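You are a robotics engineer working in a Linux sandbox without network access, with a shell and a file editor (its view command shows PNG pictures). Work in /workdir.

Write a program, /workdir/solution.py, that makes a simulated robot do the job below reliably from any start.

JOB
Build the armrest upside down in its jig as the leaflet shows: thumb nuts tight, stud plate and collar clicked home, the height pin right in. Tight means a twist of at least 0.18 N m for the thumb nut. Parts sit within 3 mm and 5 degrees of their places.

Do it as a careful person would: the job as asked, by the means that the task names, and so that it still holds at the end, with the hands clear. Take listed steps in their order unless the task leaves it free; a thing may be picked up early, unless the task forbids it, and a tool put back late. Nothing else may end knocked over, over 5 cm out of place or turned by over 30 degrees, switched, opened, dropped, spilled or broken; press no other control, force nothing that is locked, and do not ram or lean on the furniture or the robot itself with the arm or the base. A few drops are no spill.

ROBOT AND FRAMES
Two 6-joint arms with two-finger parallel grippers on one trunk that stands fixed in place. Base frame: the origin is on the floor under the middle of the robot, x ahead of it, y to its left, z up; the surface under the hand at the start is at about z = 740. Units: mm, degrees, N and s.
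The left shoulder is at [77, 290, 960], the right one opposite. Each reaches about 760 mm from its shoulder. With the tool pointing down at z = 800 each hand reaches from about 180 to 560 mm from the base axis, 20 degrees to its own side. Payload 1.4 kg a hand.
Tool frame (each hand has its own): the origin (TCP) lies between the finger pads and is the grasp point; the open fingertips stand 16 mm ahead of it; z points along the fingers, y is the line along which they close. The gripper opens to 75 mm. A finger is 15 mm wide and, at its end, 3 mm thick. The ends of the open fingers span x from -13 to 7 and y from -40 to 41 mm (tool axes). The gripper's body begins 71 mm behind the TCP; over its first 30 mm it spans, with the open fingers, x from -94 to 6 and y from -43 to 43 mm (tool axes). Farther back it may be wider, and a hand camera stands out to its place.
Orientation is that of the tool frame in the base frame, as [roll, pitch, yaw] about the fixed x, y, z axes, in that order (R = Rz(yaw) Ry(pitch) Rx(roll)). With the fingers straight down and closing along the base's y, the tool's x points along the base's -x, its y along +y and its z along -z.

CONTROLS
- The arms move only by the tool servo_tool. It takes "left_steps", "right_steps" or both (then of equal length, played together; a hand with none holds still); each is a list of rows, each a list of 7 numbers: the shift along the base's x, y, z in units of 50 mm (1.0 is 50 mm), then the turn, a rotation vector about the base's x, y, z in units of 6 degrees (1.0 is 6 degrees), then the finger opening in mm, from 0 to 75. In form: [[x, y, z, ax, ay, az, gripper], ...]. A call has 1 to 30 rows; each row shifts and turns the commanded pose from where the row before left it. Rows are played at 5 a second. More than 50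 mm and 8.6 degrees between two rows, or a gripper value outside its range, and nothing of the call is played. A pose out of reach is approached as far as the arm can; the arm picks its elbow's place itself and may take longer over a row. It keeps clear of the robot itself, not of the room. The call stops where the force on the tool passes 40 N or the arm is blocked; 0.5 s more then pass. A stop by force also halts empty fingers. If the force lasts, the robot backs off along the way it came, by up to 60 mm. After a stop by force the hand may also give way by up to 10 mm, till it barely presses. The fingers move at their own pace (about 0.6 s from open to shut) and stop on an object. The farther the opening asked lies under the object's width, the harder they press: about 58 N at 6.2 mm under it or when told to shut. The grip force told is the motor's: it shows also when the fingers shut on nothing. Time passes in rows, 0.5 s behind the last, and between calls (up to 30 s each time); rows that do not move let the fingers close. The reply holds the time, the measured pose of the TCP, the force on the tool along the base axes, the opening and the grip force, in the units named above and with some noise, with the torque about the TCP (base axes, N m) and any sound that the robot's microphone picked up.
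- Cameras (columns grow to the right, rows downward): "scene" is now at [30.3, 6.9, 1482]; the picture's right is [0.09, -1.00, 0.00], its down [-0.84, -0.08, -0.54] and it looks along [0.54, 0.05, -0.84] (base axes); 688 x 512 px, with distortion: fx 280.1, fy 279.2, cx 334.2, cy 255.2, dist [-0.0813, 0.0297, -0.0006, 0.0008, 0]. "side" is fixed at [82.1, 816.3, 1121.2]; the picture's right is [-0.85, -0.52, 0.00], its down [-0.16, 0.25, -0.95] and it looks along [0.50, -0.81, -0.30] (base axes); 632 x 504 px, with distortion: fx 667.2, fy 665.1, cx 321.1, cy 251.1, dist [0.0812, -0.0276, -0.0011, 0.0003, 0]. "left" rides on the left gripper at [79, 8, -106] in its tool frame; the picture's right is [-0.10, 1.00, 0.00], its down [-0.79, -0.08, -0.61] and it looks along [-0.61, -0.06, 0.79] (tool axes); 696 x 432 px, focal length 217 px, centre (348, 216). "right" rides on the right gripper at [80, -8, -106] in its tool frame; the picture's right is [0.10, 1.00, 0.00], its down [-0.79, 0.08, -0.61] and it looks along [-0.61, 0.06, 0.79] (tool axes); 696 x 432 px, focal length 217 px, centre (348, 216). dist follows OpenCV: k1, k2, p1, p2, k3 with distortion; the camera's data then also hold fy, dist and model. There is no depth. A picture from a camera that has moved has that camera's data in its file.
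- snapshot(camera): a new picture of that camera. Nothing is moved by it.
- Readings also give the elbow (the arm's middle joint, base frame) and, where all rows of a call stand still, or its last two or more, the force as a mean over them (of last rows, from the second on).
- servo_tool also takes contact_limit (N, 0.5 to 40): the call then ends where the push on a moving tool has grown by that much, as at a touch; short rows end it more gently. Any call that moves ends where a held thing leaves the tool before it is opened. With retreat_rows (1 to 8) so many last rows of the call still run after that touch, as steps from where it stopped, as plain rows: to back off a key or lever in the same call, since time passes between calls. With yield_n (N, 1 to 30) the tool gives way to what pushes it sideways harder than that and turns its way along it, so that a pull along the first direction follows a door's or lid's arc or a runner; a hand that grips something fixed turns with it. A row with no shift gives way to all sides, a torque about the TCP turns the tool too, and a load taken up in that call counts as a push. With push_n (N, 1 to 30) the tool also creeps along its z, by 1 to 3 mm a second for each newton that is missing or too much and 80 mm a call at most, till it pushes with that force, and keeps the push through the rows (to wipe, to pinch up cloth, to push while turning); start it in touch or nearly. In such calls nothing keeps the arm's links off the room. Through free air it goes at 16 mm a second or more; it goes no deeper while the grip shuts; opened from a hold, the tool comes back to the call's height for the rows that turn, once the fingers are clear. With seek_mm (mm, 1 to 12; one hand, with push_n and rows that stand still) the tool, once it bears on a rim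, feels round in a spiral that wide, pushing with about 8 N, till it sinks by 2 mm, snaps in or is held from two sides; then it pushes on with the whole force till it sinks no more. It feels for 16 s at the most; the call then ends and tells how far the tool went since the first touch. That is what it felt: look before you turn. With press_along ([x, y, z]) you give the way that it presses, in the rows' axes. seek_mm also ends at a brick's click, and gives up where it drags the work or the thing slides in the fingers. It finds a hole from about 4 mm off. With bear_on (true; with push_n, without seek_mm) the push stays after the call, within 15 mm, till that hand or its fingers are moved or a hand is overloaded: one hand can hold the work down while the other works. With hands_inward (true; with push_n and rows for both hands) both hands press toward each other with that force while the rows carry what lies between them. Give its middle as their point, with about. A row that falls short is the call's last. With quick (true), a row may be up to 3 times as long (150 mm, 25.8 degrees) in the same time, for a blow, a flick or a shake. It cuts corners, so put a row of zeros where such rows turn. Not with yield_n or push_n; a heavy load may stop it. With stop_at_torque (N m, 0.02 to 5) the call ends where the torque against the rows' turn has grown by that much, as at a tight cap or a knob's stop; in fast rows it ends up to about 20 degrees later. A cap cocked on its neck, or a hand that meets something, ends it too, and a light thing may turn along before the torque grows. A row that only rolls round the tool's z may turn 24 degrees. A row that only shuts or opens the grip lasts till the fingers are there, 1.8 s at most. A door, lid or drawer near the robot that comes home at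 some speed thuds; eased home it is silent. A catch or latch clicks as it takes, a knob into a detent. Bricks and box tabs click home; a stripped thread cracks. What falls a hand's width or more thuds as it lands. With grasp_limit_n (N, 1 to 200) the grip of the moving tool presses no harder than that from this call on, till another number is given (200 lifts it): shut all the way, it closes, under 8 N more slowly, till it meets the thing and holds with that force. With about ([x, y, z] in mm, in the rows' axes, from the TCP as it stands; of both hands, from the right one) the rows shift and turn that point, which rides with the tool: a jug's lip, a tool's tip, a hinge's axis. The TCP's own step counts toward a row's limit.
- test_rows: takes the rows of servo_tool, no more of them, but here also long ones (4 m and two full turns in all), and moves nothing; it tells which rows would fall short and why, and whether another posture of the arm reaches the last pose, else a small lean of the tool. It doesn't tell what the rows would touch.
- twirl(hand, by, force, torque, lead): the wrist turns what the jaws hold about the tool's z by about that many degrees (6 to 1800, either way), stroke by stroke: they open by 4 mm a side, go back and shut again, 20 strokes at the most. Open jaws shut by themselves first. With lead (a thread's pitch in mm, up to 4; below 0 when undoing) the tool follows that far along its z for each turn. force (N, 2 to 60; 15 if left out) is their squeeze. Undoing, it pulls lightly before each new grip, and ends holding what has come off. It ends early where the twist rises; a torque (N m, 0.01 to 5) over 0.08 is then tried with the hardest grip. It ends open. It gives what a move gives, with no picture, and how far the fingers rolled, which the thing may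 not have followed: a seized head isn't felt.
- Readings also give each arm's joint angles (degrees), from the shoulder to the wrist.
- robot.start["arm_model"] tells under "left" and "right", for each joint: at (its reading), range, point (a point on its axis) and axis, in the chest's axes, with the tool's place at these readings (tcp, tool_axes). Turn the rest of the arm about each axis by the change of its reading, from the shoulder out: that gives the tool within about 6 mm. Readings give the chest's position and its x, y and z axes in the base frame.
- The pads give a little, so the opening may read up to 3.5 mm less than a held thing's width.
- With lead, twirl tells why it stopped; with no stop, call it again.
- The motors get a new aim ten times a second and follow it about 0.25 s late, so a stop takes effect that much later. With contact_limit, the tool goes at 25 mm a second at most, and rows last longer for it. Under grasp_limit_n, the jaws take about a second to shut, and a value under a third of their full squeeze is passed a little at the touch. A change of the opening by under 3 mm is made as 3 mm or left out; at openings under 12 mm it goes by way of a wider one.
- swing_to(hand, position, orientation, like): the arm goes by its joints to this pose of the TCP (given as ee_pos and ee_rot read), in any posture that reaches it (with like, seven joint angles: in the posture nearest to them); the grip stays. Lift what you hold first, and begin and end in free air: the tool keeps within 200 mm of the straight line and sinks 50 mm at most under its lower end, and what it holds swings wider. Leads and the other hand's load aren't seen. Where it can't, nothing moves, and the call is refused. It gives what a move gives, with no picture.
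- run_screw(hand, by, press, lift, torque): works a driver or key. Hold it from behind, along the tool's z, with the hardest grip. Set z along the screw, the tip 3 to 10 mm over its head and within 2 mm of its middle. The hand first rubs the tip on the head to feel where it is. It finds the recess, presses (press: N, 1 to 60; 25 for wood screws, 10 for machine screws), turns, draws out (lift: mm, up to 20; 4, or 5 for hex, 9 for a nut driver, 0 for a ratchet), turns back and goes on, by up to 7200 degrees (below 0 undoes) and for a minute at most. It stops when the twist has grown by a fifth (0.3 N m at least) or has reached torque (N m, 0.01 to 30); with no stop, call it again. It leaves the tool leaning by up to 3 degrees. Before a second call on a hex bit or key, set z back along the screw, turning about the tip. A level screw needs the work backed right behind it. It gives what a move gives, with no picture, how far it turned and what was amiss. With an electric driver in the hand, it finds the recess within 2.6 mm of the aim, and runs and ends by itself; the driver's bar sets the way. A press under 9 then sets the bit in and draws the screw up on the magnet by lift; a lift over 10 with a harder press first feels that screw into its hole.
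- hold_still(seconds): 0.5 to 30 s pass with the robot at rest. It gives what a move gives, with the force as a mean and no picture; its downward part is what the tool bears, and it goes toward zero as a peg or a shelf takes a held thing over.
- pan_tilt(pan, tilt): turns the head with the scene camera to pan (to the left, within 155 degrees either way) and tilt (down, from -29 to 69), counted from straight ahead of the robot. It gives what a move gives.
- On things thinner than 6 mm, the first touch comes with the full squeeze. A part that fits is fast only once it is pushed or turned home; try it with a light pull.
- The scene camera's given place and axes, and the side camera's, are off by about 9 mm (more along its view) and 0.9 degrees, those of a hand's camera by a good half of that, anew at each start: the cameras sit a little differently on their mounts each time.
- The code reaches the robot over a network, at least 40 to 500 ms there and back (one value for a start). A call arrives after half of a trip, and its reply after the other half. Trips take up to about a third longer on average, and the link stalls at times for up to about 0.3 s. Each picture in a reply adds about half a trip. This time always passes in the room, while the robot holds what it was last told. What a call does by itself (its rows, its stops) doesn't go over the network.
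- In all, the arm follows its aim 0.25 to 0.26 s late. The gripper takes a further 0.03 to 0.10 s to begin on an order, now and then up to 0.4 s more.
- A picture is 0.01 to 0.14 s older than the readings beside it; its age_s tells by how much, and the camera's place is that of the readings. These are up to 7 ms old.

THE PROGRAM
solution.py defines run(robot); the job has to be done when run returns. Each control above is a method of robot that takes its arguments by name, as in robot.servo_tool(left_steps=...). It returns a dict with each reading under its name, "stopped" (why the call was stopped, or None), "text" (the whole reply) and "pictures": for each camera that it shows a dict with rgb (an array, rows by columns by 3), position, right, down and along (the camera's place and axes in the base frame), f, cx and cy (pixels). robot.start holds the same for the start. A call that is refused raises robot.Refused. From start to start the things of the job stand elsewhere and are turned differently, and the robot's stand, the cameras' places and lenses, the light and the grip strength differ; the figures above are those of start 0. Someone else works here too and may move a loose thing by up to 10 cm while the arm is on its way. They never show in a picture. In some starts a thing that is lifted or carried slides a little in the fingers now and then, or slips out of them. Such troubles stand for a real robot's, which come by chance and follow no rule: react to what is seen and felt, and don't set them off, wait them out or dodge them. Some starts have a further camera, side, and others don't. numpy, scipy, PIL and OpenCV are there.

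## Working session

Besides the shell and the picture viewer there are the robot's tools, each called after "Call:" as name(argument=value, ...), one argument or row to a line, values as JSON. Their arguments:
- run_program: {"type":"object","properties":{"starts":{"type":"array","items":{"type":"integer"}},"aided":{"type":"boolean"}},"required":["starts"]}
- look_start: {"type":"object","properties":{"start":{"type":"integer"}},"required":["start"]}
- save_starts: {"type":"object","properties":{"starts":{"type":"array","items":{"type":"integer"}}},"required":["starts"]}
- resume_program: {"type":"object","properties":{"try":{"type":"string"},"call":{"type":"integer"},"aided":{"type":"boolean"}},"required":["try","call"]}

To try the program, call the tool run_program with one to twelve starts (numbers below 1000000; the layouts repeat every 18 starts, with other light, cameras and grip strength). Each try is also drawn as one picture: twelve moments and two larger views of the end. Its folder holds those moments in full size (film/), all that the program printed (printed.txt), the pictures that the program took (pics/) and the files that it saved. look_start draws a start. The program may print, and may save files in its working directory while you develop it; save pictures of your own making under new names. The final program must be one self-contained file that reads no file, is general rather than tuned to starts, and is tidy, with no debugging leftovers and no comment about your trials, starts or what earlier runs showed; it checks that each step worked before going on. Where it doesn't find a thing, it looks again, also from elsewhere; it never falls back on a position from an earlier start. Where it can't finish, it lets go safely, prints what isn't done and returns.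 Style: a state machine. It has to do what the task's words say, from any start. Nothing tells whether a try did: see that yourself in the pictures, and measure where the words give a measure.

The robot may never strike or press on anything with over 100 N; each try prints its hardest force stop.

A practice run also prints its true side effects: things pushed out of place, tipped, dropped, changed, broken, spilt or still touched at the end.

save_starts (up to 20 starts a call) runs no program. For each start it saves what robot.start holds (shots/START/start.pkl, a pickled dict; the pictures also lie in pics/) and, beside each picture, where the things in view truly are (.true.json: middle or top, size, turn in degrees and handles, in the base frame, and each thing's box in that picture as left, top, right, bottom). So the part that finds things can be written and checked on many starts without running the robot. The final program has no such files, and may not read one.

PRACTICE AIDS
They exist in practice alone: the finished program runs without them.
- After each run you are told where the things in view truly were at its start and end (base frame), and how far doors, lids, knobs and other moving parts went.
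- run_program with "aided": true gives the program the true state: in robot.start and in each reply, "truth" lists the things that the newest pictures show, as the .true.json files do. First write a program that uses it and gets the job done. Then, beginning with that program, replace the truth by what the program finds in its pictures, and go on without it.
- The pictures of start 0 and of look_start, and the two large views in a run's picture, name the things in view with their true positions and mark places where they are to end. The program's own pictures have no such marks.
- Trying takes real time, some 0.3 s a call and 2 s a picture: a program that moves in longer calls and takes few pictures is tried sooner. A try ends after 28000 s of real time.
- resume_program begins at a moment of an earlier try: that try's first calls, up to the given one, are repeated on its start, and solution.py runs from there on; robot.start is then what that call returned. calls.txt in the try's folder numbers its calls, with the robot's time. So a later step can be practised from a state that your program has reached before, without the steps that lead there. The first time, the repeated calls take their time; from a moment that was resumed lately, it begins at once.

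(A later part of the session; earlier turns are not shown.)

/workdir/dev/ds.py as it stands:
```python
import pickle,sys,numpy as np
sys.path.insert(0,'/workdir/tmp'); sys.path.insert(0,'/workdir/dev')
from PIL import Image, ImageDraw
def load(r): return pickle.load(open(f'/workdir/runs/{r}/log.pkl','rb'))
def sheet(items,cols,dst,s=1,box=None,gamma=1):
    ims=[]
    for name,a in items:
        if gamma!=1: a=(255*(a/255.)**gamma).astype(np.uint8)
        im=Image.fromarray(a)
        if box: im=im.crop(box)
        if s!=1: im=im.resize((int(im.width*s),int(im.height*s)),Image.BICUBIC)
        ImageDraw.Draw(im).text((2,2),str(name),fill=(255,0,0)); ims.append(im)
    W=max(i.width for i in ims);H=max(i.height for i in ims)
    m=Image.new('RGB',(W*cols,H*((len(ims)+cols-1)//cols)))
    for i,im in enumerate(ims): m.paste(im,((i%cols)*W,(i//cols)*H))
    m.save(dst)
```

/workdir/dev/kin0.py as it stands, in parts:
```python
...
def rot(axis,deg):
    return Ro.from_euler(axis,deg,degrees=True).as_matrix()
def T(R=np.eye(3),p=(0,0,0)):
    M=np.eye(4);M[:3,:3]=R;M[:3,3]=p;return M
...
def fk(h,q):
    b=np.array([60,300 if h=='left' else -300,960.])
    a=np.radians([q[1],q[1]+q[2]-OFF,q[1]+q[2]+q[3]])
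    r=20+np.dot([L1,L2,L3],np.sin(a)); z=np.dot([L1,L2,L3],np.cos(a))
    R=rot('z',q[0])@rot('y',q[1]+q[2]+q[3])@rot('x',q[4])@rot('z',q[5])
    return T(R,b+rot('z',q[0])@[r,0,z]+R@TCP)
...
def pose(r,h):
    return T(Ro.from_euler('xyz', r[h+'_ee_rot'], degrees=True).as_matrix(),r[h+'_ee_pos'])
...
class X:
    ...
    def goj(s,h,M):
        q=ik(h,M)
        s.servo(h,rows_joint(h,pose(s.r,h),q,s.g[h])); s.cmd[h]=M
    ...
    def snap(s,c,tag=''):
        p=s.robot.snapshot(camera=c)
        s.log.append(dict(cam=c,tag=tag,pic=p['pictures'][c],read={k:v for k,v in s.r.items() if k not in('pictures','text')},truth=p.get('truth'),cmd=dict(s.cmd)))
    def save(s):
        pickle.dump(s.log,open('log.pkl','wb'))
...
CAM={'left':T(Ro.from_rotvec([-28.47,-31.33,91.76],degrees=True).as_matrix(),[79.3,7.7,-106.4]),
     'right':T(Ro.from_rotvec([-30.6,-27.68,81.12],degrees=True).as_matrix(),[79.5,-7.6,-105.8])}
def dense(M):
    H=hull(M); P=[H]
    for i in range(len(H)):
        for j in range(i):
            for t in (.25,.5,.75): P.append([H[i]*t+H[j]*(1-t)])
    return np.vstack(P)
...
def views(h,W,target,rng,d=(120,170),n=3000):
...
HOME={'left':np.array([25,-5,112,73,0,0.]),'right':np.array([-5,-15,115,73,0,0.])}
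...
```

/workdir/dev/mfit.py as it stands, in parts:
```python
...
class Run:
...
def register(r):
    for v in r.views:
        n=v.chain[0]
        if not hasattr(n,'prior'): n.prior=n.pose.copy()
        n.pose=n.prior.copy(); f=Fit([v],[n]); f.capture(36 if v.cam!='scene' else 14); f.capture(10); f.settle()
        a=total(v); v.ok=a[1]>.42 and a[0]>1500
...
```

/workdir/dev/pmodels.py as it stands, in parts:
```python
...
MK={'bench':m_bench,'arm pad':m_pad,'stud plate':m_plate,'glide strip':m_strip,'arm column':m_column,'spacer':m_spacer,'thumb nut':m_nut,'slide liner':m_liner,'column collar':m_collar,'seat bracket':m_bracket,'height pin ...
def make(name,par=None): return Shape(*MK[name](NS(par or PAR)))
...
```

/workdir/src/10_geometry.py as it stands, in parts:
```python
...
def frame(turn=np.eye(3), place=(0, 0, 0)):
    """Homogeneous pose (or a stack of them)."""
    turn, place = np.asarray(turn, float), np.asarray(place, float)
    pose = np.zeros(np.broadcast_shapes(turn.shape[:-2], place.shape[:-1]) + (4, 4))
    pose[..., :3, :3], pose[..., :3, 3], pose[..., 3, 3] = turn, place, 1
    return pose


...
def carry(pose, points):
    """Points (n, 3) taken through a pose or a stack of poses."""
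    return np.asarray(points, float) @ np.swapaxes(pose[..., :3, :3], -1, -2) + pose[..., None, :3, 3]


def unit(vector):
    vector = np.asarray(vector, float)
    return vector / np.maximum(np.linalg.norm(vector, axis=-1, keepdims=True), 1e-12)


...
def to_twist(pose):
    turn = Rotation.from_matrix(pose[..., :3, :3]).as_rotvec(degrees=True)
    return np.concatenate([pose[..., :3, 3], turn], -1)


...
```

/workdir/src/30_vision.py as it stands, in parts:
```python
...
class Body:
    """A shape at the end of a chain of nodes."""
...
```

```bash
J=/tmp/bash_jobs.1000/dfcb84038273; cat $J/stdout $J/stderr; cat $J/rc 2>/dev/null; ps aux | grep plan_g | head; ls -la /workdir/tmp
```

```text
agent     1999  0.0  0.0   4320  2688 ?        S    17:45   0:00 grep plan_g
total 9956
drwxr-xr-x 2 agent agent    4096 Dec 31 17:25 .
drwxr-xr-x 9 agent agent    4096 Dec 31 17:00 ..
-rw-r--r-- 1 agent agent 2514863 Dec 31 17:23 a.png
-rw-r--r-- 1 agent agent     338 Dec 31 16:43 crop.py
-rw-r--r-- 1 agent agent     539 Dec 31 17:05 k1.py
-rw-r--r-- 1 agent agent    1802 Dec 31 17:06 k2.py
-rw-r--r-- 1 agent agent     547 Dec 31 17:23 lay.py
-rw-r--r-- 1 agent agent     685 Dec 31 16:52 mont.py
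-rw-r--r-- 1 agent agent    1517 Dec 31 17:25 plan_g.py
-rw-r--r-- 1 agent agent 2563877 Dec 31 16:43 side0.png
-rw-r--r-- 1 agent agent 2644095 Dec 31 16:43 side1.png
-rw-r--r-- 1 agent agent 2366408 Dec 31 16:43 side2.png
-rw-r--r-- 1 agent agent   63404 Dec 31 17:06 state.pkl
-rw-r--r-- 1 agent agent     220 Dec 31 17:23 v1.py
```

```bash
kill -- -$(cat /tmp/bash_jobs.1000/dfcb84038273/pid); cd /workdir; cat > src/15_kinematics.py <<'E'
# ---------------------------------------------------------------- the arms

SIDES = {"left": 1, "right": -1}
SHOULDER, UPPER_ARM, FOREARM, FOREARM_BEND, WRIST = 20.0, 264.0, 252.2, 13.76, 74.0
WRIST_TO_TCP = np.array([44.0, 0.0, 166.3])
JOINT_RANGE = np.array([[-148, 148], [-88, 118], [2, 175], [-88, 88], [-88, 88], [-118, 118]], float)
DOWN = np.diag([-1.0, 1.0, -1.0])


def arm_base(side):
    return np.array([60.0, 300.0 * SIDES[side], 960.0])


def joints_of(side, reply):
    """The six moving joints: swing, shoulder, elbow, wrist pitch, wrist yaw and roll."""
    read, sign = reply[side + "_joint angles"], -SIDES[side]
    return np.array([sign * read[0], read[1], read[3], read[4], sign * (read[5] - 90), sign * read[6]])


def pose_of(side, reply):
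    return frame(Rotation.from_euler("xyz", reply[side + "_ee_rot"], degrees=True).as_matrix(), reply[side + "_ee_pos"])


def joint_places(side, joints):
    """Shoulder, elbow, wrist pitch joint and wrist centre, for one set of joints or a stack."""
    slope = np.radians(np.cumsum(joints[..., 1:4], -1) - [0, FOREARM_BEND, 0])
    links = np.array([UPPER_ARM, FOREARM, WRIST])
    out = SHOULDER + np.cumsum(np.insert(links * np.sin(slope), 0, 0, -1), -1)
    up = np.cumsum(np.insert(links * np.cos(slope), 0, 0, -1), -1)
    swing = np.radians(joints[..., :1])
    return arm_base(side) + np.stack([out * np.cos(swing), out * np.sin(swing), up], -1)


def tool_pose(side, joints):
    joints = np.asarray(joints, float)
    turn = (rot(Z, joints[..., 0]) @ rot(Y, joints[..., 1:4].sum(-1))
            @ rot(X, joints[..., 4]) @ rot(Z, joints[..., 5]))
    return frame(turn, joint_places(side, joints)[..., 3, :] + turn @ WRIST_TO_TCP)


def solve_joints(side, pose):
    """Joints for tool poses, and how far they keep from their limits (degrees; below 0 out of reach)."""
    turn = pose[..., :3, :3]
    wrist = pose[..., :3, 3] - turn @ WRIST_TO_TCP - arm_base(side)
    swing = np.degrees(np.arctan2(wrist[..., 1], wrist[..., 0]))
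    local = rot(Z, -swing) @ turn
    pitch = np.arctan2(local[..., 0, 2], local[..., 2, 2]) % (2 * np.pi)
    out = np.hypot(wrist[..., 0], wrist[..., 1]) - SHOULDER - WRIST * np.sin(pitch)
    up = wrist[..., 2] - WRIST * np.cos(pitch)
    bend = np.arccos(np.clip((out ** 2 + up ** 2 - UPPER_ARM ** 2 - FOREARM ** 2) / (2 * UPPER_ARM * FOREARM), -1, 1))
    shoulder = np.degrees(np.arctan2(out, up) - np.arctan2(FOREARM * np.sin(bend), UPPER_ARM + FOREARM * np.cos(bend)))
    elbow = np.degrees(bend) + FOREARM_BEND
    joints = np.stack([swing, shoulder, elbow, np.degrees(pitch) - shoulder - elbow,
                       -np.degrees(np.arcsin(np.clip(local[..., 1, 2], -1, 1))),
                       np.degrees(np.arctan2(local[..., 1, 0], local[..., 1, 1]))], -1)
    room = np.minimum(joints - JOINT_RANGE[:, 0], JOINT_RANGE[:, 1] - joints).min(-1)
    return joints, np.minimum(room, UPPER_ARM + FOREARM - np.hypot(out, up))


def joint_slopes(side, joints):
    """The tool's twist, in its own axes, for one degree of each joint (6 by 6)."""
    return to_twist(inv(tool_pose(side, joints)) @ tool_pose(side, joints + 0.01 * np.eye(6))).T / 0.01
E
cat > tmp/plan_g.py <<'E'
import sys; sys.path.insert(0,'dev')
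from lib import *
import kin0
rng=np.random.default_rng(0)
q=rng.uniform(JOINT_RANGE[:,0]*.5,JOINT_RANGE[:,1]*.5,(5,6))+[0,20,50,20,0,0]
print(np.abs(tool_pose('left',q)-[kin0.fk('left',a) for a in q]).max(), solve_joints('left',tool_pose('left',q))[0]-q)
D=kin0.dense(np.eye(4)); U=rng.uniform
def rnd(n,a,b): return rot(Z,U(*a,n))@rot(Y,-U(*b,n))@rot(Z,U(-115,115,n))@DOWN
n=200000
S=frame(rnd(n,(20,100),(20,100)),np.c_[U(300,400,n),U(-60,20,n),U(930,1020,n)])
qs,ms=solve_joints('right',S)
tgt=carry(S,[[-15,0,-45]])[:,0]
R=rnd(n,(-100,-10),(-10,100))
ray=unit(np.c_[U(-.7,.7,n),U(-.7,-.4,n),np.ones(n)])*U(120,190,(n,1))
M=frame(R,tgt-(R@carry(kin0.CAM['left'],ray)[...,None])[...,0]); qm,mm=solve_joints('left',M)
ok=np.flatnonzero((ms>4)&(mm>4)); print(len(ok))
ok=[i for i in ok[:30000] if carry(S[i],D)[:,2].min()>870 and carry(M[i],D)[:,2].min()>870]; print(len(ok))
from scipy.spatial import cKDTree
tree=cKDTree(D)
d=np.array([tree.query(carry(inv(S[i])@M[i],D))[0].min() for i in ok]); print(np.percentile(d,[50,90,99,100]))
ok=np.array(ok)[d>40]; d=d[d>40]
eye=(inv(S[ok])@M[ok]@kin0.CAM['left'])[:,:3,3]-[-15,0,-45]
want=[(0,1,0),(0,-1,0),(1,0,0),(-1,0,0),(0,0,1),(1,1,.3),(1,-1,.3),(-1,1,.3),(-1,-1,.3),(0,1,1),(0,-1,1),(1,0,1),(-1,0,1)]
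sel=[]
for w in want:
    k=np.argmax(unit(eye)@unit(w)-np.linalg.norm(eye,axis=1)/2000); print(w,eye[k],round(d[k]),qs[ok[k]].round(),qm[ok[k]].round()); sel.append((qs[ok[k]],qm[ok[k]]))
pickle.dump(sel,open('tmp/pairs.pkl','wb'))
E
timeout 200 python tmp/plan_g.py
```

```text
2.2737367544323206e-13 [[ 0. -0.  0. -0.  0. -0.]
 [-0.  0.  0. -0.  0. -0.]
 [ 0.  0.  0. -0.  0. -0.]
 [-0. -0.  0. -0. -0.  0.]
 [ 0. -0.  0.  0.  0.  0.]]
105422
29176
[ 7.37 23.83 41.89 56.76]
(0, 1, 0) [ 10.61 188.45  -7.7 ] 43 [ 34.   4. 145. -55. -14.  54.] [-35.  19.  57.  74.  -1. -48.]
(0, -1, 0) [ -27.85 -184.4   -21.63] 42 [ 60.  10. 149. -45.  23. -99.] [-33.  30.  60.  74.  18. -22.]
(1, 0, 0) [183.5   30.49 -12.38] 40 [ 45. -11. 137.  -4.   2.  56.] [-66. -36. 171. -36. -52. -59.]
(-1, 0, 0) [-165.26   -6.22  -19.06] 46 [ 59. -13. 153. -49.  22. -12.] [-39.  -2.  89.  53.  -1. -99.]
(0, 0, 1) [ -4.75  -0.85 168.47] 40 [ 19.  28. 135. -76. -59.  60.] [-21.  38.  74.  24.  63.  -4.]
(1, 1, 0.3) [111.32 123.53  18.11] 40 [ 44. -17. 139.   1.   1.  61.] [-51. -24. 126.   7. -17. -15.]
(1, -1, 0.3) [158.01 -62.94  20.73] 41 [ 45.  -1. 121.  26.   1. 114.] [-87.  10. 164. -75. -41.  89.]
(-1, 1, 0.3) [-117.83  132.56   22.16] 48 [ 52.  -3. 140. -19.  15.  11.] [-29.  18.  78.  59.  14. -14.]
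(-1, -1, 0.3) [-127.95 -123.95   25.11] 40 [  46.    4.  109.   47.  -12. -108.] [-19.   3. 138. -64.  64. -79.]
(0, 1, 1) [ -4.91 131.68 115.83] 43 [ 19.  13. 103.  42. -50.  15.] [-23.  28.  83.  39.  42. -40.]
(0, -1, 1) [ -13.97 -111.71  133.55] 49 [  33.   -9.  139.  -10.  -23. -100.] [-28.  13.  92.   3.  59.  26.]
(1, 0, 1) [130.47  68.33 106.18] 41 [ 31.   3. 112.  21. -26.  63.] [-28. -25. 143. -29.  56.   2.]
(-1, 0, 1) [-141.03   24.9   102.99] 40 [ 47.  -5. 138. -15.  18. -38.] [-24.  34.  65.  42.  52.   3.]
```

```bash
cd /workdir; cat > tmp/plan_g.py <<'E'
import sys; sys.path.insert(0,'dev')
from lib import *
import kin0
rng=np.random.default_rng(0); U=rng.uniform
eye=np.array([82,816,1121.]); c=eye+330*np.array([.5,-.81,-.3])
n=200000
R=Rotation.random(n,rng=0).as_matrix(); M=frame(R,c-R@[-5,0,-70]); q,m=solve_joints('left',M)
ok=np.flatnonzero((m>5)&(q[:,2]<155)&(np.abs(q[:,4])<65)&(q[:,3]>-45)); q=q[ok]; M=M[ok]
P=joint_places('left',q); k=(np.linalg.norm(P-eye,axis=2).min(1)>230); q=q[k]; M=M[k]
e=unit(carry(inv(M),[eye])[:,0]-[-5,0,-70])
want=[(0,1,0),(0,-1,0),(1,0,0),(-1,0,0),(0,0,1),(1,1,.3),(1,-1,.3),(-1,1,.3),(-1,-1,.3),(0,1,1),(0,-1,1),(1,0,1),(-1,0,1)]
sel=[]
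for w in want:
    k=np.argmax(e@unit(w)-np.abs(q[:,3:5]).sum(1)*1e-4); print(w,e[k],q[k].round()); sel.append(q[k])
pickle.dump(sel,open('tmp/pairs.pkl','wb'))
E
timeout 200 python tmp/plan_g.py
cat > solution.py <<'E'
import sys; sys.path.insert(0,'/workdir/dev')
from kin0 import *
def run(robot):
    x=X(robot)
    for h in HOME: x.goj(h,fk(h,HOME[h]))
    if 'side' in robot.start['pictures'] and abs(robot.start['left_ee_pos'][0]-309.7)<.5:
        for q in pickle.load(open('/workdir/tmp/pairs.pkl','rb')):
            x.g['left']=75; x.goj('left',fk('left',q)); x.snap('side','g75')
            x.r=robot.servo_tool(left_steps=[[0,0,0,0,0,0,20]]*3); x.snap('side','g20')
        x.save(); return
    x.snap('scene','home')
    h='left'
    M=T(rot('z',-30)@rot('y',-22)@rot('z',-50)@DOWN,[480,60,850]); x.goj(h,M); x.snap(h,'s')
    def step(d):
        x.r=robot.servo_tool(left_steps=[[*(np.array(d[:3])/50),*(np.array(d[3:])/6),75]]); C=x.cmd[h].copy(); C[:3,3]+=d[:3]
        C[:3,:3]=Ro.from_rotvec(d[3:],degrees=True).as_matrix()@C[:3,:3]; x.cmd[h]=C; x.snap(h,'s')
    for ax in (0,1,2,5,3):
        for a in (4,1,1,-1,-1,-1,-1,-2,-2,-2,1,1,1,1):
            d=np.zeros(6); d[ax]=a*(1 if ax<3 else .7); step(d)
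    x.save()
E
```

```text
(0, 1, 0) [ 0.01  1.   -0.01] [ 53. -17. 137.   3.   9.  26.]
(0, -1, 0) [-0.4  -0.85 -0.33] [  69.  -10.  137.   15.   33. -112.]
(1, 0, 0) [1.   0.01 0.02] [ 47. -20. 149.  -6.   2. 112.]
(-1, 0, 0) [-1.   -0.01  0.02] [ 64. -16. 141.  -3.  17. -58.]
(0, 0, 1) [-0.38  0.27  0.89] [ 38.  -9. 149. -44. -65. -13.]
(1, 1, 0.3) [0.68 0.71 0.19] [ 43. -17. 142.  -4. -11.  65.]
(1, -1, 0.3) [ 0.89 -0.38  0.25] [ 38.  15. 103.  82. -33. 113.]
(-1, 1, 0.3) [-0.69  0.7   0.18] [ 55. -17. 137.   2.  -1. -17.]
(-1, -1, 0.3) [-0.69 -0.7   0.2 ] [  59.  -20.  144.    3.   -2. -104.]
(0, 1, 1) [0.01 0.7  0.72] [ 37.  -5. 133.  -1. -55.  25.]
(0, -1, 1) [-0.3  -0.47  0.83] [  40.  -15.  151.  -18.  -63. -111.]
(1, 0, 1) [ 0.72 -0.02  0.7 ] [ 34.  -2. 141.  -3. -57. 111.]
(-1, 0, 1) [-0.74 -0.01  0.67] [ 46. -19. 144.  -7. -43. -60.]
```

Call:
run_program(
  starts=[0,2,4],
  aided=true,
)

```text
start 0: the program ran to its end; ended at 85 s after 55 calls; force stops 0; side effects: none; picture: runs/007_start0/film.png
truly, at the start (base frame, mm): arm pad middle [615.0, 75.0, 753.0], turned 73.0 degrees; glide strip middle [608.0, 325.0, 760.0], turned -91.0 degrees; arm column middle [517.0, 351.0, 796.0], turned -119.0 degrees; spacer middle [582.0, -268.0, 752.0], turned -125.0 degrees; slide liner middle [396.0, -79.0, 760.0], turned -33.0 degrees; spacer middle [620.0, -169.0, 752.0], turned -123.0 degrees; slide liner middle [547.0, -176.0, 768.0], turned -26.0 degrees; seat bracket middle [551.0, -325.0, 767.0], turned -8.0 degrees; height pin middle [593.0, -225.0, 770.0], turned -90.0 degrees; stud plate middle [417.0, 357.0, 767.0], turned -94.0 degrees; thumb nut middle [453.0, -124.0, 761.0], turned -2.0 degrees; thumb nut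 middle [413.0, -325.0, 760.0], turned -90.0 degrees; column collar middle [465.0, -278.0, 759.0], turned -89.0 degrees
truly, at the end (base frame, mm): arm pad middle [615.0, 75.0, 753.0], turned 73.0 degrees; glide strip middle [608.0, 325.0, 760.0], turned -91.0 degrees; arm column middle [517.0, 351.0, 796.0], turned -119.0 degrees; spacer middle [582.0, -268.0, 752.0], turned -125.0 degrees; slide liner middle [396.0, -79.0, 760.0], turned -33.0 degrees; spacer middle [620.0, -169.0, 752.0], turned -123.0 degrees; slide liner middle [547.0, -176.0, 768.0], turned -26.0 degrees; seat bracket middle [551.0, -325.0, 767.0], turned -8.0 degrees; height pin middle [593.0, -225.0, 770.0], turned -90.0 degrees; stud plate middle [417.0, 357.0, 767.0], turned -94.0 degrees; thumb nut middle [453.0, -124.0, 761.0], turned -2.0 degrees; thumb nut middle [413.0, -325.0, 760.0], turned -90.0 degrees; column collar middle [465.0, -278.0, 759.0], turned -89.0 degrees; height lever middle [413.0, 645.0, 771.0], turned 180.0 degrees; lever paddle middle [473.0, 624.0, 768.0], turned 90.0 degrees; pin cap middle [477.0, 702.0, 768.0], turned -170.0 degrees

start 2: the program ran to its end; ended at 72 s after 145 calls; force stops 0; side effects: none; picture: runs/007_start2/film.png
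truly, at the start (base frame, mm): arm pad middle [303.0, -114.0, 753.0], turned 49.0 degrees; glide strip middle [608.0, 275.0, 760.0], turned -91.0 degrees; arm column middle [502.0, 278.0, 796.0], turned -93.0 degrees; spacer middle [531.0, -288.0, 752.0], turned -164.0 degrees; slide liner middle [497.0, -209.0, 768.0], turned 142.0 degrees; spacer middle [548.0, -222.0, 752.0], turned 81.0 degrees; slide liner middle [609.0, -206.0, 768.0], turned 77.0 degrees; seat bracket middle [567.0, -57.0, 753.0], turned -101.0 degrees; height pin middle [593.0, -275.0, 770.0], turned -90.0 degrees; stud plate middle [439.0, 272.0, 772.0], turned -93.0 degrees; thumb nut middle [413.0, -315.0, 760.0], turned -90.0 degrees; thumb nut middle [413.0, -375.0, 760.0], turned -90.0 degrees; column collar middle [471.0, -283.0, 759.0], turned -114.0 degrees
truly, at the end (base frame, mm): arm pad middle [303.0, -114.0, 753.0], turned 49.0 degrees; glide strip middle [608.0, 275.0, 760.0], turned -91.0 degrees; arm column middle [502.0, 278.0, 796.0], turned -93.0 degrees; spacer middle [531.0, -288.0, 752.0], turned -164.0 degrees; slide liner middle [497.0, -209.0, 768.0], turned 142.0 degrees; spacer middle [548.0, -222.0, 752.0], turned 81.0 degrees; slide liner middle [609.0, -206.0, 768.0], turned 77.0 degrees; seat bracket middle [567.0, -57.0, 753.0], turned -101.0 degrees; height pin middle [593.0, -275.0, 770.0], turned -90.0 degrees; stud plate middle [439.0, 272.0, 772.0], turned -93.0 degrees; thumb nut middle [413.0, -315.0, 760.0], turned -90.0 degrees; thumb nut middle [413.0, -375.0, 760.0], turned -90.0 degrees; column collar middle [471.0, -283.0, 759.0], turned -114.0 degrees; leaflet middle [776.0, -28.0, 873.0], turned -88.0 degrees

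start 4: the program ran to its end; ended at 83 s after 145 calls; force stops 0; side effects: none; picture: runs/007_start4/film.png
truly, at the start (base frame, mm): arm pad middle [298.0, -51.0, 753.0], turned -80.0 degrees; glide strip middle [608.0, 225.0, 760.0], turned -91.0 degrees; arm column middle [531.0, 223.0, 796.0], turned -95.0 degrees; spacer middle [628.0, -260.0, 752.0], turned -39.0 degrees; slide liner middle [576.0, -260.0, 768.0], turned 30.0 degrees; spacer middle [528.0, -237.0, 752.0], turned 166.0 degrees; slide liner middle [496.0, -290.0, 768.0], turned -119.0 degrees; seat bracket middle [577.0, -438.0, 751.0], turned 134.0 degrees; height pin middle [593.0, -325.0, 770.0], turned -90.0 degrees; stud plate middle [422.0, 226.0, 767.0], turned 116.0 degrees; thumb nut middle [413.0, -365.0, 760.0], turned -90.0 degrees; thumb nut middle [413.0, -425.0, 760.0], turned -90.0 degrees; column collar middle [504.0, -377.0, 759.0], turned -95.0 degrees
truly, at the end (base frame, mm): arm pad middle [298.0, -51.0, 753.0], turned -80.0 degrees; glide strip middle [608.0, 225.0, 760.0], turned -91.0 degrees; arm column middle [531.0, 223.0, 796.0], turned -95.0 degrees; spacer middle [628.0, -260.0, 752.0], turned -39.0 degrees; slide liner middle [576.0, -260.0, 768.0], turned 30.0 degrees; spacer middle [528.0, -237.0, 752.0], turned 166.0 degrees; slide liner middle [496.0, -290.0, 768.0], turned -119.0 degrees; seat bracket middle [577.0, -438.0, 751.0], turned 134.0 degrees; height pin middle [593.0, -325.0, 770.0], turned -90.0 degrees; stud plate middle [422.0, 226.0, 767.0], turned 116.0 degrees; thumb nut middle [413.0, -365.0, 760.0], turned -90.0 degrees; thumb nut middle [413.0, -425.0, 760.0], turned -90.0 degrees; column collar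 middle [504.0, -377.0, 759.0], turned -95.0 degrees; leaflet middle [795.0, -73.0, 873.0], turned -85.0 degrees; spring guide middle [543.0, 450.0, 756.0], turned -90.0 degrees; knob cap middle [608.0, 490.0, 756.0], turned -90.0 degrees
```

```bash
cd /workdir; cat > tmp/v1.py <<'E'
import sys; sys.path.insert(0,'dev')
from lib import *
L=load('007_start0')
it=[(f"{i}{l['tag']}",l['pic']['rgb']) for i,l in enumerate(L)]
sheet([it[i] for i in (0,2,4,6,8,10)],3,'tmp/a.png',gamma=.55,s=.9)
E
python tmp/v1.py
cat > tmp/h1.py <<'E'
import sys; sys.path.insert(0,'dev')
from mfit import *
shapes={k:make(k) for k in MK}
for nm in ('007_start2','007_start4'):
    r=Run(nm,shapes); r.views=r.views[1:]
    for v in r.views: v.bodies=[b for b in v.bodies if b is r.bodies['bench'] or not b.trust]+[Body(b.shape,b.chain,0,2) for b in v.bodies if b.trust and b is not r.bodies['bench']]
    register(r)
    v0=r.views[0]; out=[]
    for v in r.views:
        f=lambda P,P0: np.r_[P[:3,3]-P0[:3,3],Rotation.from_matrix(P[:3,:3]@P0[:3,:3].T).as_rotvec(degrees=True)]
        out.append((f(v.log['cmd']['left'],v0.log['cmd']['left']),f(v.chain[0].prior,v0.log['cmd']['left']),f(v.chain[0].pose,v0.chain[0].pose)-f(v.chain[0].prior,v0.chain[0].prior),v.ok,joints_of('left',v.log['read']),v.log['read']['left_contact_force']))
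    pickle.dump(out,open(f'tmp/{nm}.pkl','wb'))
    if nm.endswith('2'):
        np.set_printoptions(precision=1)
        for o in out[:58]: print(' '.join(f'{a:4.1f}' for a in o[0]).replace(' 0.0','  . ').replace('-0.0','  . '),'|',' '.join(f'{a:4.1f}' for a in o[1]-o[0]),'|',' '.join(f'{a:4.1f}' for a in o[2]),'' if o[3] else 'X')
E
timeout 500 python tmp/h1.py
```

```text
  .    .    .    .    .    .  | -1.3  0.6 -2.3 -0.3  0.2  0.0 |  0.0  0.0  0.0  0.0  0.0  0.0 
 4.0   .    .    .    .    .  | -0.3 -1.4 -1.8 -0.5 -0.2 -0.1 | -0.7 -0.7  0.0  0.1 -0.0 -0.0 
 5.0   .    .    .    .    .  | -0.8 -1.0 -2.2 -0.5 -0.2  0.0 | -0.9 -0.6 -0.1  0.1  0.0 -0.1 
 6.0   .    .    .    .    .  | -0.2 -1.0 -2.1 -0.5 -0.3  0.1 | -0.8 -0.7 -0.5  0.1 -0.2 -0.1 
 5.0   .    .    .    .    .  |  0.7 -1.1 -2.0 -0.5 -0.3  0.1 | -0.6 -0.5 -0.6  0.1 -0.1 -0.1 
 4.0   .    .    .    .    .  |  0.6 -1.6 -2.8 -0.5 -0.1 -0.1 | -0.2  0.6 -0.6  0.1 -0.0  0.0 
 3.0   .    .    .    .    .  | -0.7 -0.9 -4.4 -0.3  0.2 -0.1 |  0.5  1.1 -0.9  0.2  0.1  0.1 
 2.0   .    .    .    .    .  |  0.2 -0.9 -4.6 -0.3  0.2 -0.1 |  0.6  1.1 -0.7  0.2  0.2  0.1 
  .    .    .    .    .    .  | -1.1  0.8 -5.8 -0.1  0.4 -0.3 |  0.4  1.2 -0.7  0.2  0.2  0.2 
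-2.0   .    .    .    .    .  | -1.2  1.4 -6.6 -0.0  0.5 -0.3 |  0.5  1.6 -1.0  0.1  0.1  0.1 
-4.0   .    .    .    .    .  | -1.7  0.7 -6.4 -0.1  0.5 -0.4 |  0.7  1.7 -0.8  0.2  0.2  0.1 
-3.0   .    .    .    .    .  | -1.5  0.2 -5.6 -0.2  0.4 -0.4 |  0.6  1.5 -0.4  0.2  0.2  0.2 
-2.0   .    .    .    .    .  | -1.1 -0.4 -4.4 -0.4  0.0 -0.3 |  0.9  1.0  0.1  0.1  0.3  0.1 
-1.0   .    .    .    .    .  | -0.4 -0.5 -3.3 -0.5 -0.1 -0.3 |  0.0  0.3 -0.3  0.1  0.1  0.1 
  .    .    .    .    .    .  |  0.2 -1.6 -2.5 -0.5 -0.2 -0.3 |  0.0  0.3 -0.4  0.1  0.0  0.0 
  .   4.0   .    .    .    .  | -0.5 -1.4 -4.1 -0.3  0.2 -0.0 | -0.7 -0.6 -1.2  0.1  0.1 -0.1 
  .   5.0   .    .    .    .  | -1.6 -0.9 -5.3 -0.1  0.4  0.0 | -0.3 -0.2 -0.9  0.1  0.2 -0.2 
  .   6.0   .    .    .    .  | -1.3 -0.2 -5.0 -0.1  0.4  0.0 | -0.6 -0.6 -1.1  0.1  0.2 -0.1 
  .   5.0   .    .    .    .  | -1.5  0.3 -5.0 -0.1  0.4  0.0 | -0.3 -0.1 -0.9  0.1  0.2 -0.1 
  .   4.0   .    .    .    .  | -1.5  0.0 -4.6 -0.1  0.3 -0.2 |  0.1  0.8 -0.8  0.0  0.1  0.0 
  .   3.0   .    .    .    .  | -0.8 -0.5 -3.7 -0.3  0.1 -0.2 |  0.6  1.5 -0.2  0.1  0.1  0.1 
  .   2.0   .    .    .    .  | -0.5 -0.5 -2.7 -0.4 -0.1 -0.3 |  0.6  1.7 -0.6  0.1  0.0  0.2 
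  .    .    .    .    .    .  | -0.2 -1.8 -2.2 -0.4 -0.2 -0.4 |  0.9  1.6 -0.1  0.1  0.0  0.2 
  .  -2.0   .    .    .    .  |  1.0 -1.8 -2.0 -0.5 -0.3 -0.4 |  0.4  1.5 -0.2  0.0 -0.0  0.2 
  .  -4.0   .    .    .    .  |  0.3 -1.8 -2.5 -0.5 -0.2 -0.5 |  1.1  1.5 -0.4  0.0  0.1  0.2 
  .  -3.0   .    .    .    .  |  0.5 -2.4 -2.4 -0.5 -0.2 -0.5 |  0.7  1.1 -0.6  0.0 -0.0  0.2 
  .  -2.0   .    .    .    .  | -0.4 -1.9 -3.7 -0.5  0.0 -0.4 |  0.2  0.6 -0.8  0.2  0.1  0.2 
  .  -1.0   .    .    .    .  | -0.3 -2.0 -4.2 -0.4  0.0 -0.3 | -0.2 -0.1 -0.5  0.1  0.2  0.1 
  .    .    .    .    .    .  | -0.1 -2.3 -4.2 -0.4  0.0 -0.2 | -0.7 -0.6 -0.8  0.2  0.2 -0.0 
  .    .   4.0   .    .    .  | -0.6 -1.6 -4.5 -0.5 -0.1 -0.2 | -0.4 -0.8 -0.5  0.1  0.2 -0.0 
  .    .   5.0   .    .    .  | -0.5 -1.8 -4.6 -0.4  0.0 -0.2 | -0.6 -0.6 -0.8  0.1  0.2 -0.0 
  .    .   6.0   .    .    .  | -0.8 -1.9 -4.9 -0.4  0.0 -0.2 | -0.6 -0.2 -1.0  0.1  0.2 -0.0 
  .    .   5.0   .    .    .  | -0.8 -1.9 -4.2 -0.4  0.0 -0.2 | -0.5 -0.2 -0.7  0.1  0.2 -0.0 
  .    .   4.0   .    .    .  |  0.0 -0.4 -3.5 -0.3  0.2 -0.0 | -0.9 -0.8 -0.4  0.1 -0.0 -0.1 
  .    .   3.0   .    .    .  | -1.1 -0.1 -3.8 -0.2  0.3 -0.1 | -0.7 -0.3 -0.5  0.1  0.1 -0.1 
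  .    .   2.0   .    .    .  | -1.1 -0.2 -3.3 -0.2  0.3 -0.2 | -0.5 -0.3 -0.4  0.0  0.1  0.0 
  .    .    .    .    .    .  | -1.0 -0.6 -2.3 -0.3  0.2 -0.1 | -0.2 -0.2  0.1  0.0  0.0  0.0 
  .    .  -2.0   .    .    .  | -1.5 -0.1 -2.4 -0.3  0.2 -0.1 | -0.1 -0.2 -0.0  0.0  0.1  0.0 
  .    .  -4.0   .    .    .  | -1.5 -0.7 -2.3 -0.3  0.2 -0.1 | -0.0  0.2 -0.0  0.1  0.0  0.0 
  .    .  -3.0   .    .    .  | -1.4 -0.9 -3.0 -0.3  0.2 -0.1 |  0.1  0.4 -0.1  0.0  0.1 -0.0 
  .    .  -2.0   .    .    .  | -1.4 -1.0 -4.0 -0.3  0.2 -0.1 |  0.0  0.4 -0.2  0.1  0.1 -0.0 
  .    .  -1.0   .    .    .  | -0.4 -1.1 -3.5 -0.5 -0.1 -0.2 | -0.1 -0.1 -0.4  0.2  0.1  0.0 
  .    .    .    .    .    .  | -0.3 -0.9 -4.2 -0.5 -0.1 -0.1 | -0.3 -0.2 -0.6  0.2  0.1 -0.1 
  .    .    .    .    .   2.8 |  0.0 -1.6 -1.7 -0.5  0.0 -0.5 |  0.3  1.1  0.0 -0.0  0.1 -0.0 
  .    .    .    .    .   3.5 | -0.6 -1.5 -1.7 -0.3 -0.0 -0.6 |  0.4  1.4 -0.2 -0.0  0.1  0.1 
  .    .    .    .    .   4.2 | -0.9 -1.1 -1.9 -0.5  0.0 -0.6 |  0.1  1.2 -0.4  0.1  0.1  0.0 
  .    .    .    .    .   3.5 | -0.2 -0.2 -2.2 -0.5  0.0  0.2 | -0.5  0.3 -0.0  0.1  0.1 -0.1 
  .    .    .    .    .   2.8 | -0.9  0.5 -3.0 -0.3  0.1  0.1 | -0.3  0.0 -0.5  0.1  0.1 -0.1 
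  .    .    .    .    .   2.1 |  0.1 -0.2 -2.4 -0.2 -0.0  0.1 | -0.4 -0.1 -0.3  0.1  0.2 -0.1 
  .    .    .    .    .   1.4 | -0.1 -0.7 -2.6 -0.1 -0.0  0.1 | -0.1  0.4 -0.4  0.1  0.1 -0.1 
  .    .    .    .    .    .  | -0.6  0.0 -4.2  0.2  0.1  0.3 | -0.5 -0.0 -0.4  0.1  0.2 -0.1 
  .    .    .    .    .  -1.4 | -1.7  0.1 -4.7 -0.0  0.4  0.4 | -0.4 -0.5 -0.6  0.2  0.2 -0.0 
  .    .    .    .    .  -2.8 | -1.8 -0.9 -5.0 -0.1  0.4 -0.1 |  0.4  0.8 -0.9  0.2  0.1  0.1 
  .    .    .    .    .  -2.1 | -2.0 -0.7 -4.9 -0.0  0.3 -0.5 |  0.8  1.1 -0.8  0.2  0.2  0.2 
  .    .    .    .    .  -1.4 | -0.8 -1.3 -3.7 -0.3  0.3 -0.4 | -0.1  1.0 -1.4  0.2  0.2  0.1 
  .    .    .    .    .  -0.7 | -1.1 -1.2 -4.1 -0.2  0.2 -0.3 |  0.8  1.5 -0.5  0.1  0.2  0.2 
  .    .    .    .    .    .  | -0.3 -1.1 -3.4 -0.5  0.1 -0.5 |  0.3  0.7 -0.6  0.2  0.1  0.0 
  .    .    .   2.8   .    .  |  0.4 -1.7 -1.9 -0.7 -0.2 -0.3 |  0.8  1.3 -0.0  0.0  0.1  0.1 
```

View /workdir/tmp/a.png

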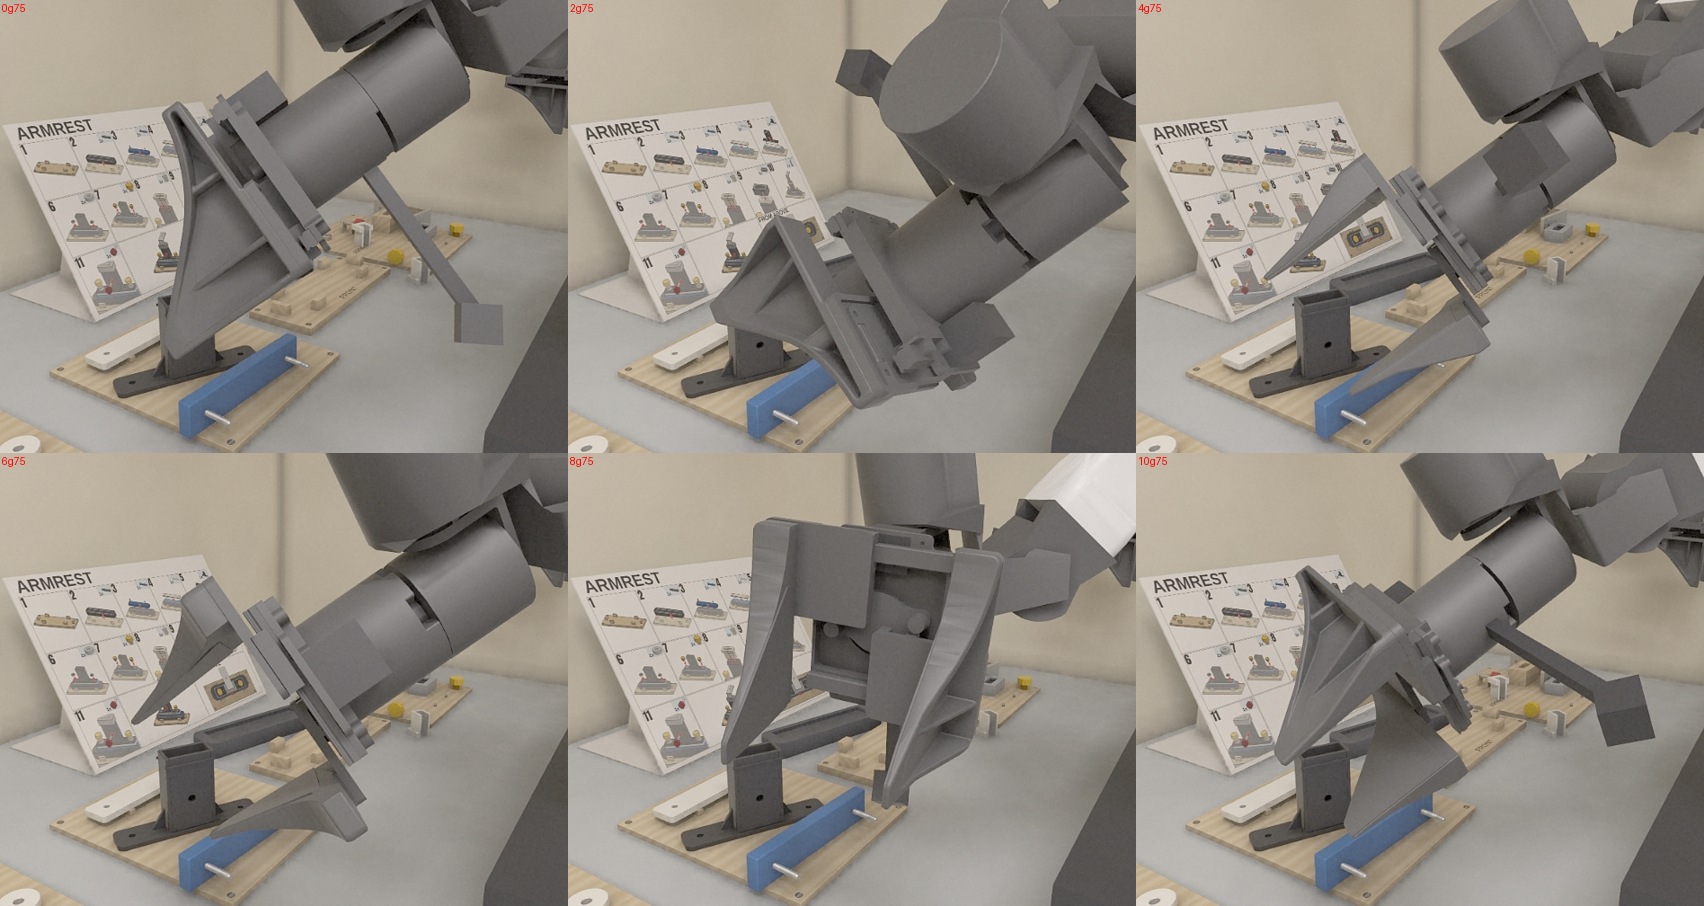

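```bash
cd /workdir; cat > tmp/h2.py <<'E'
import sys; sys.path.insert(0,'dev')
from lib import *
import matplotlib
E
python -c "import matplotlib" 2>&1; cat > tmp/h2.py <<'E'
import sys; sys.path.insert(0,'dev')
from lib import *
import kin0
for nm in ('007_start2','007_start4'):
    L=load(nm)[1:]; out=pickle.load(open(f'tmp/{nm}.pkl','rb'))
    qc=np.array([solve_joints('left',l['cmd']['left'])[0] for l in L]); qr=np.array([solve_joints('left',kin0.pose(l['read'],'left'))[0] for l in L])
    J=joint_slopes('left',qr[0]); R=kin0.pose(L[0]['read'],'left')[:3,:3]
    e=np.array([np.linalg.solve(J,np.r_[R.T@o[2][:3],R.T@o[2][3:]]) for o in out])
    print(nm,qr[0], 'mm/deg',np.linalg.norm(J[:3],axis=0))
    d=np.diff(qc,axis=0); dr=np.diff(qr,axis=0)
    for j in range(6):
        x=(qr-qc)[1:,j]
        print(j,'read-cmd: up %.2f±%.2f down %.2f±%.2f stuck %.2f range %.2f..%.2f'%(x[dr[:,j]>.15].mean(),x[dr[:,j]>.15].std(),x[dr[:,j]<-.15].mean(),x[dr[:,j]<-.15].std(),np.mean(np.abs(dr[:,j])<.05),x.min(),x.max()),
          ' true-read: up %.2f±%.2f down %.2f±%.2f'%(e[1:,j][dr[:,j]>.15].mean(),e[1:,j][dr[:,j]>.15].std(),e[1:,j][dr[:,j]<-.15].mean(),e[1:,j][dr[:,j]<-.15].std()))
    if nm.endswith('2'):
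        for k in range(15): print((qc[k]-qc[0]).round(2),(qr[k]-qc[0]).round(2),np.round(out[k][5]))
L=load('007_start0')
sheet([(0,L[1]['pic']['rgb'][60:440,130:420]),(4,L[4]['pic']['rgb'][80:460,120:420]),(4,L[5]['pic']['rgb'][80:460,120:420])],3,'tmp/a.png',gamma=.5,s=2)
E
python tmp/h2.py
```

```text
Traceback (most recent call last):
  File "<string>", line 1, in <module>
    import matplotlib
ModuleNotFoundError: No module named 'matplotlib'
007_start2 [-33.92  38.1   85.68  34.31  -1.12  46.18] mm/deg [8.42 8.28 7.63 4.22 2.95 0.77]
0 read-cmd: up 0.01±0.06 down 0.03±0.07 stuck 0.29 range -0.12..0.19  true-read: up -0.10±0.04 down 0.20±0.02
1 read-cmd: up -0.05±0.08 down 0.36±0.17 stuck 0.34 range -0.23..0.76  true-read: up 0.01±0.06 down 0.21±0.04
2 read-cmd: up 0.47±0.26 down 0.65±0.19 stuck 0.20 range -0.17..1.05  true-read: up -0.17±0.10 down -0.01±0.15
3 read-cmd: up -1.00±0.23 down -0.58±0.28 stuck 0.23 range -1.33..-0.03  true-read: up 0.08±0.14 down 0.24±0.12
4 read-cmd: up 0.04±0.20 down 0.57±0.20 stuck 0.51 range -0.25..0.84  true-read: up -0.02±0.08 down 0.04±0.09
5 read-cmd: up -0.21±0.14 down 0.26±0.11 stuck 0.53 range -0.53..0.42  true-read: up 0.03±0.07 down 0.06±0.06
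[0. 0. 0. 0. 0. 0.] [ 0.11 -0.11  0.67 -0.52  0.39 -0.08] [-2.  2.  1.]
[ 0.28  0.72 -1.22  0.49  0.11  0.26] [ 0.25  0.59 -0.49 -0.55  0.45  0.15] [-4.  2.  0.]
[ 0.35  0.9  -1.52  0.61  0.13  0.33] [ 0.32  0.67 -0.54 -0.59  0.43  0.12] [-2.  0.  1.]
[ 0.42  1.08 -1.83  0.74  0.16  0.39] [ 0.41  0.9  -0.93 -0.5   0.4   0.2 ] [-3.  1. -0.]
[ 0.35  0.9  -1.52  0.61  0.13  0.33] [ 0.39  0.89 -0.93 -0.49  0.39  0.19] [ 0. -0.  0.]
[ 0.28  0.72 -1.22  0.49  0.11  0.26] [ 0.29  0.96 -0.92 -0.36  0.46  0.21] [-1. -0. -0.]
[ 0.21  0.54 -0.91  0.37  0.08  0.2 ] [ 0.2   0.8  -0.33 -0.51  0.43  0.18] [ 3. -2. -1.]
[ 0.14  0.36 -0.61  0.24  0.05  0.13] [ 0.19  0.8  -0.28 -0.56  0.42  0.18] [ 2. -1. -0.]
[0. 0. 0. 0. 0. 0.] [ 0.14  0.3   0.79 -0.85  0.44  0.27] [ 2. -2. -0.]
[-0.14 -0.36  0.6  -0.24 -0.05 -0.13] [ 0.05  0.03  1.41 -1.06  0.41  0.22] [ 3. -1. -0.]
[-0.29 -0.71  1.19 -0.48 -0.11 -0.27] [-0.17 -0.41  2.11 -1.38  0.43  0.08] [ 3. -0.  0.]
[-0.22 -0.53  0.9  -0.36 -0.08 -0.2 ] [-0.13 -0.31  1.78 -1.29  0.45  0.09] [-1.  0. -2.]
[-0.14 -0.36  0.6  -0.24 -0.05 -0.13] [-0.12 -0.35  1.65 -1.48  0.38  0.05] [-3.  2. -1.]
[-0.07 -0.18  0.3  -0.12 -0.03 -0.07] [-0.   -0.23  1.22 -1.3   0.43  0.13] [-3.  2. -0.]
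[0. 0. 0. 0. 0. 0.] [-0.    0.01  0.65 -1.11  0.43  0.1 ] [-3.  2. -0.]
007_start4 [-33.84  38.31  84.68  35.53  -0.82  46.27] mm/deg [8.42 8.28 7.59 4.22 2.96 0.77]
0 read-cmd: up -0.11±0.10 down -0.03±0.06 stuck 0.40 range -0.27..0.12  true-read: up -0.02±0.06 down 0.26±0.03
1 read-cmd: up -0.01±0.12 down 0.35±0.13 stuck 0.41 range -0.21..0.65  true-read: up -0.02±0.04 down 0.08±0.04
2 read-cmd: up -0.04±0.23 down 0.10±0.20 stuck 0.17 range -0.50..0.52  true-read: up 0.01±0.09 down 0.01±0.07
3 read-cmd: up -0.40±0.14 down 0.10±0.24 stuck 0.27 range -0.57..0.51  true-read: up 0.03±0.12 down 0.03±0.07
4 read-cmd: up 0.03±0.11 down 0.52±0.16 stuck 0.50 range -0.12..0.76  true-read: up -0.00±0.10 down 0.07±0.10
5 read-cmd: up -0.13±0.15 down 0.50±0.16 stuck 0.51 range -0.32..0.84  true-read: up 0.02±0.04 down 0.09±0.04
```

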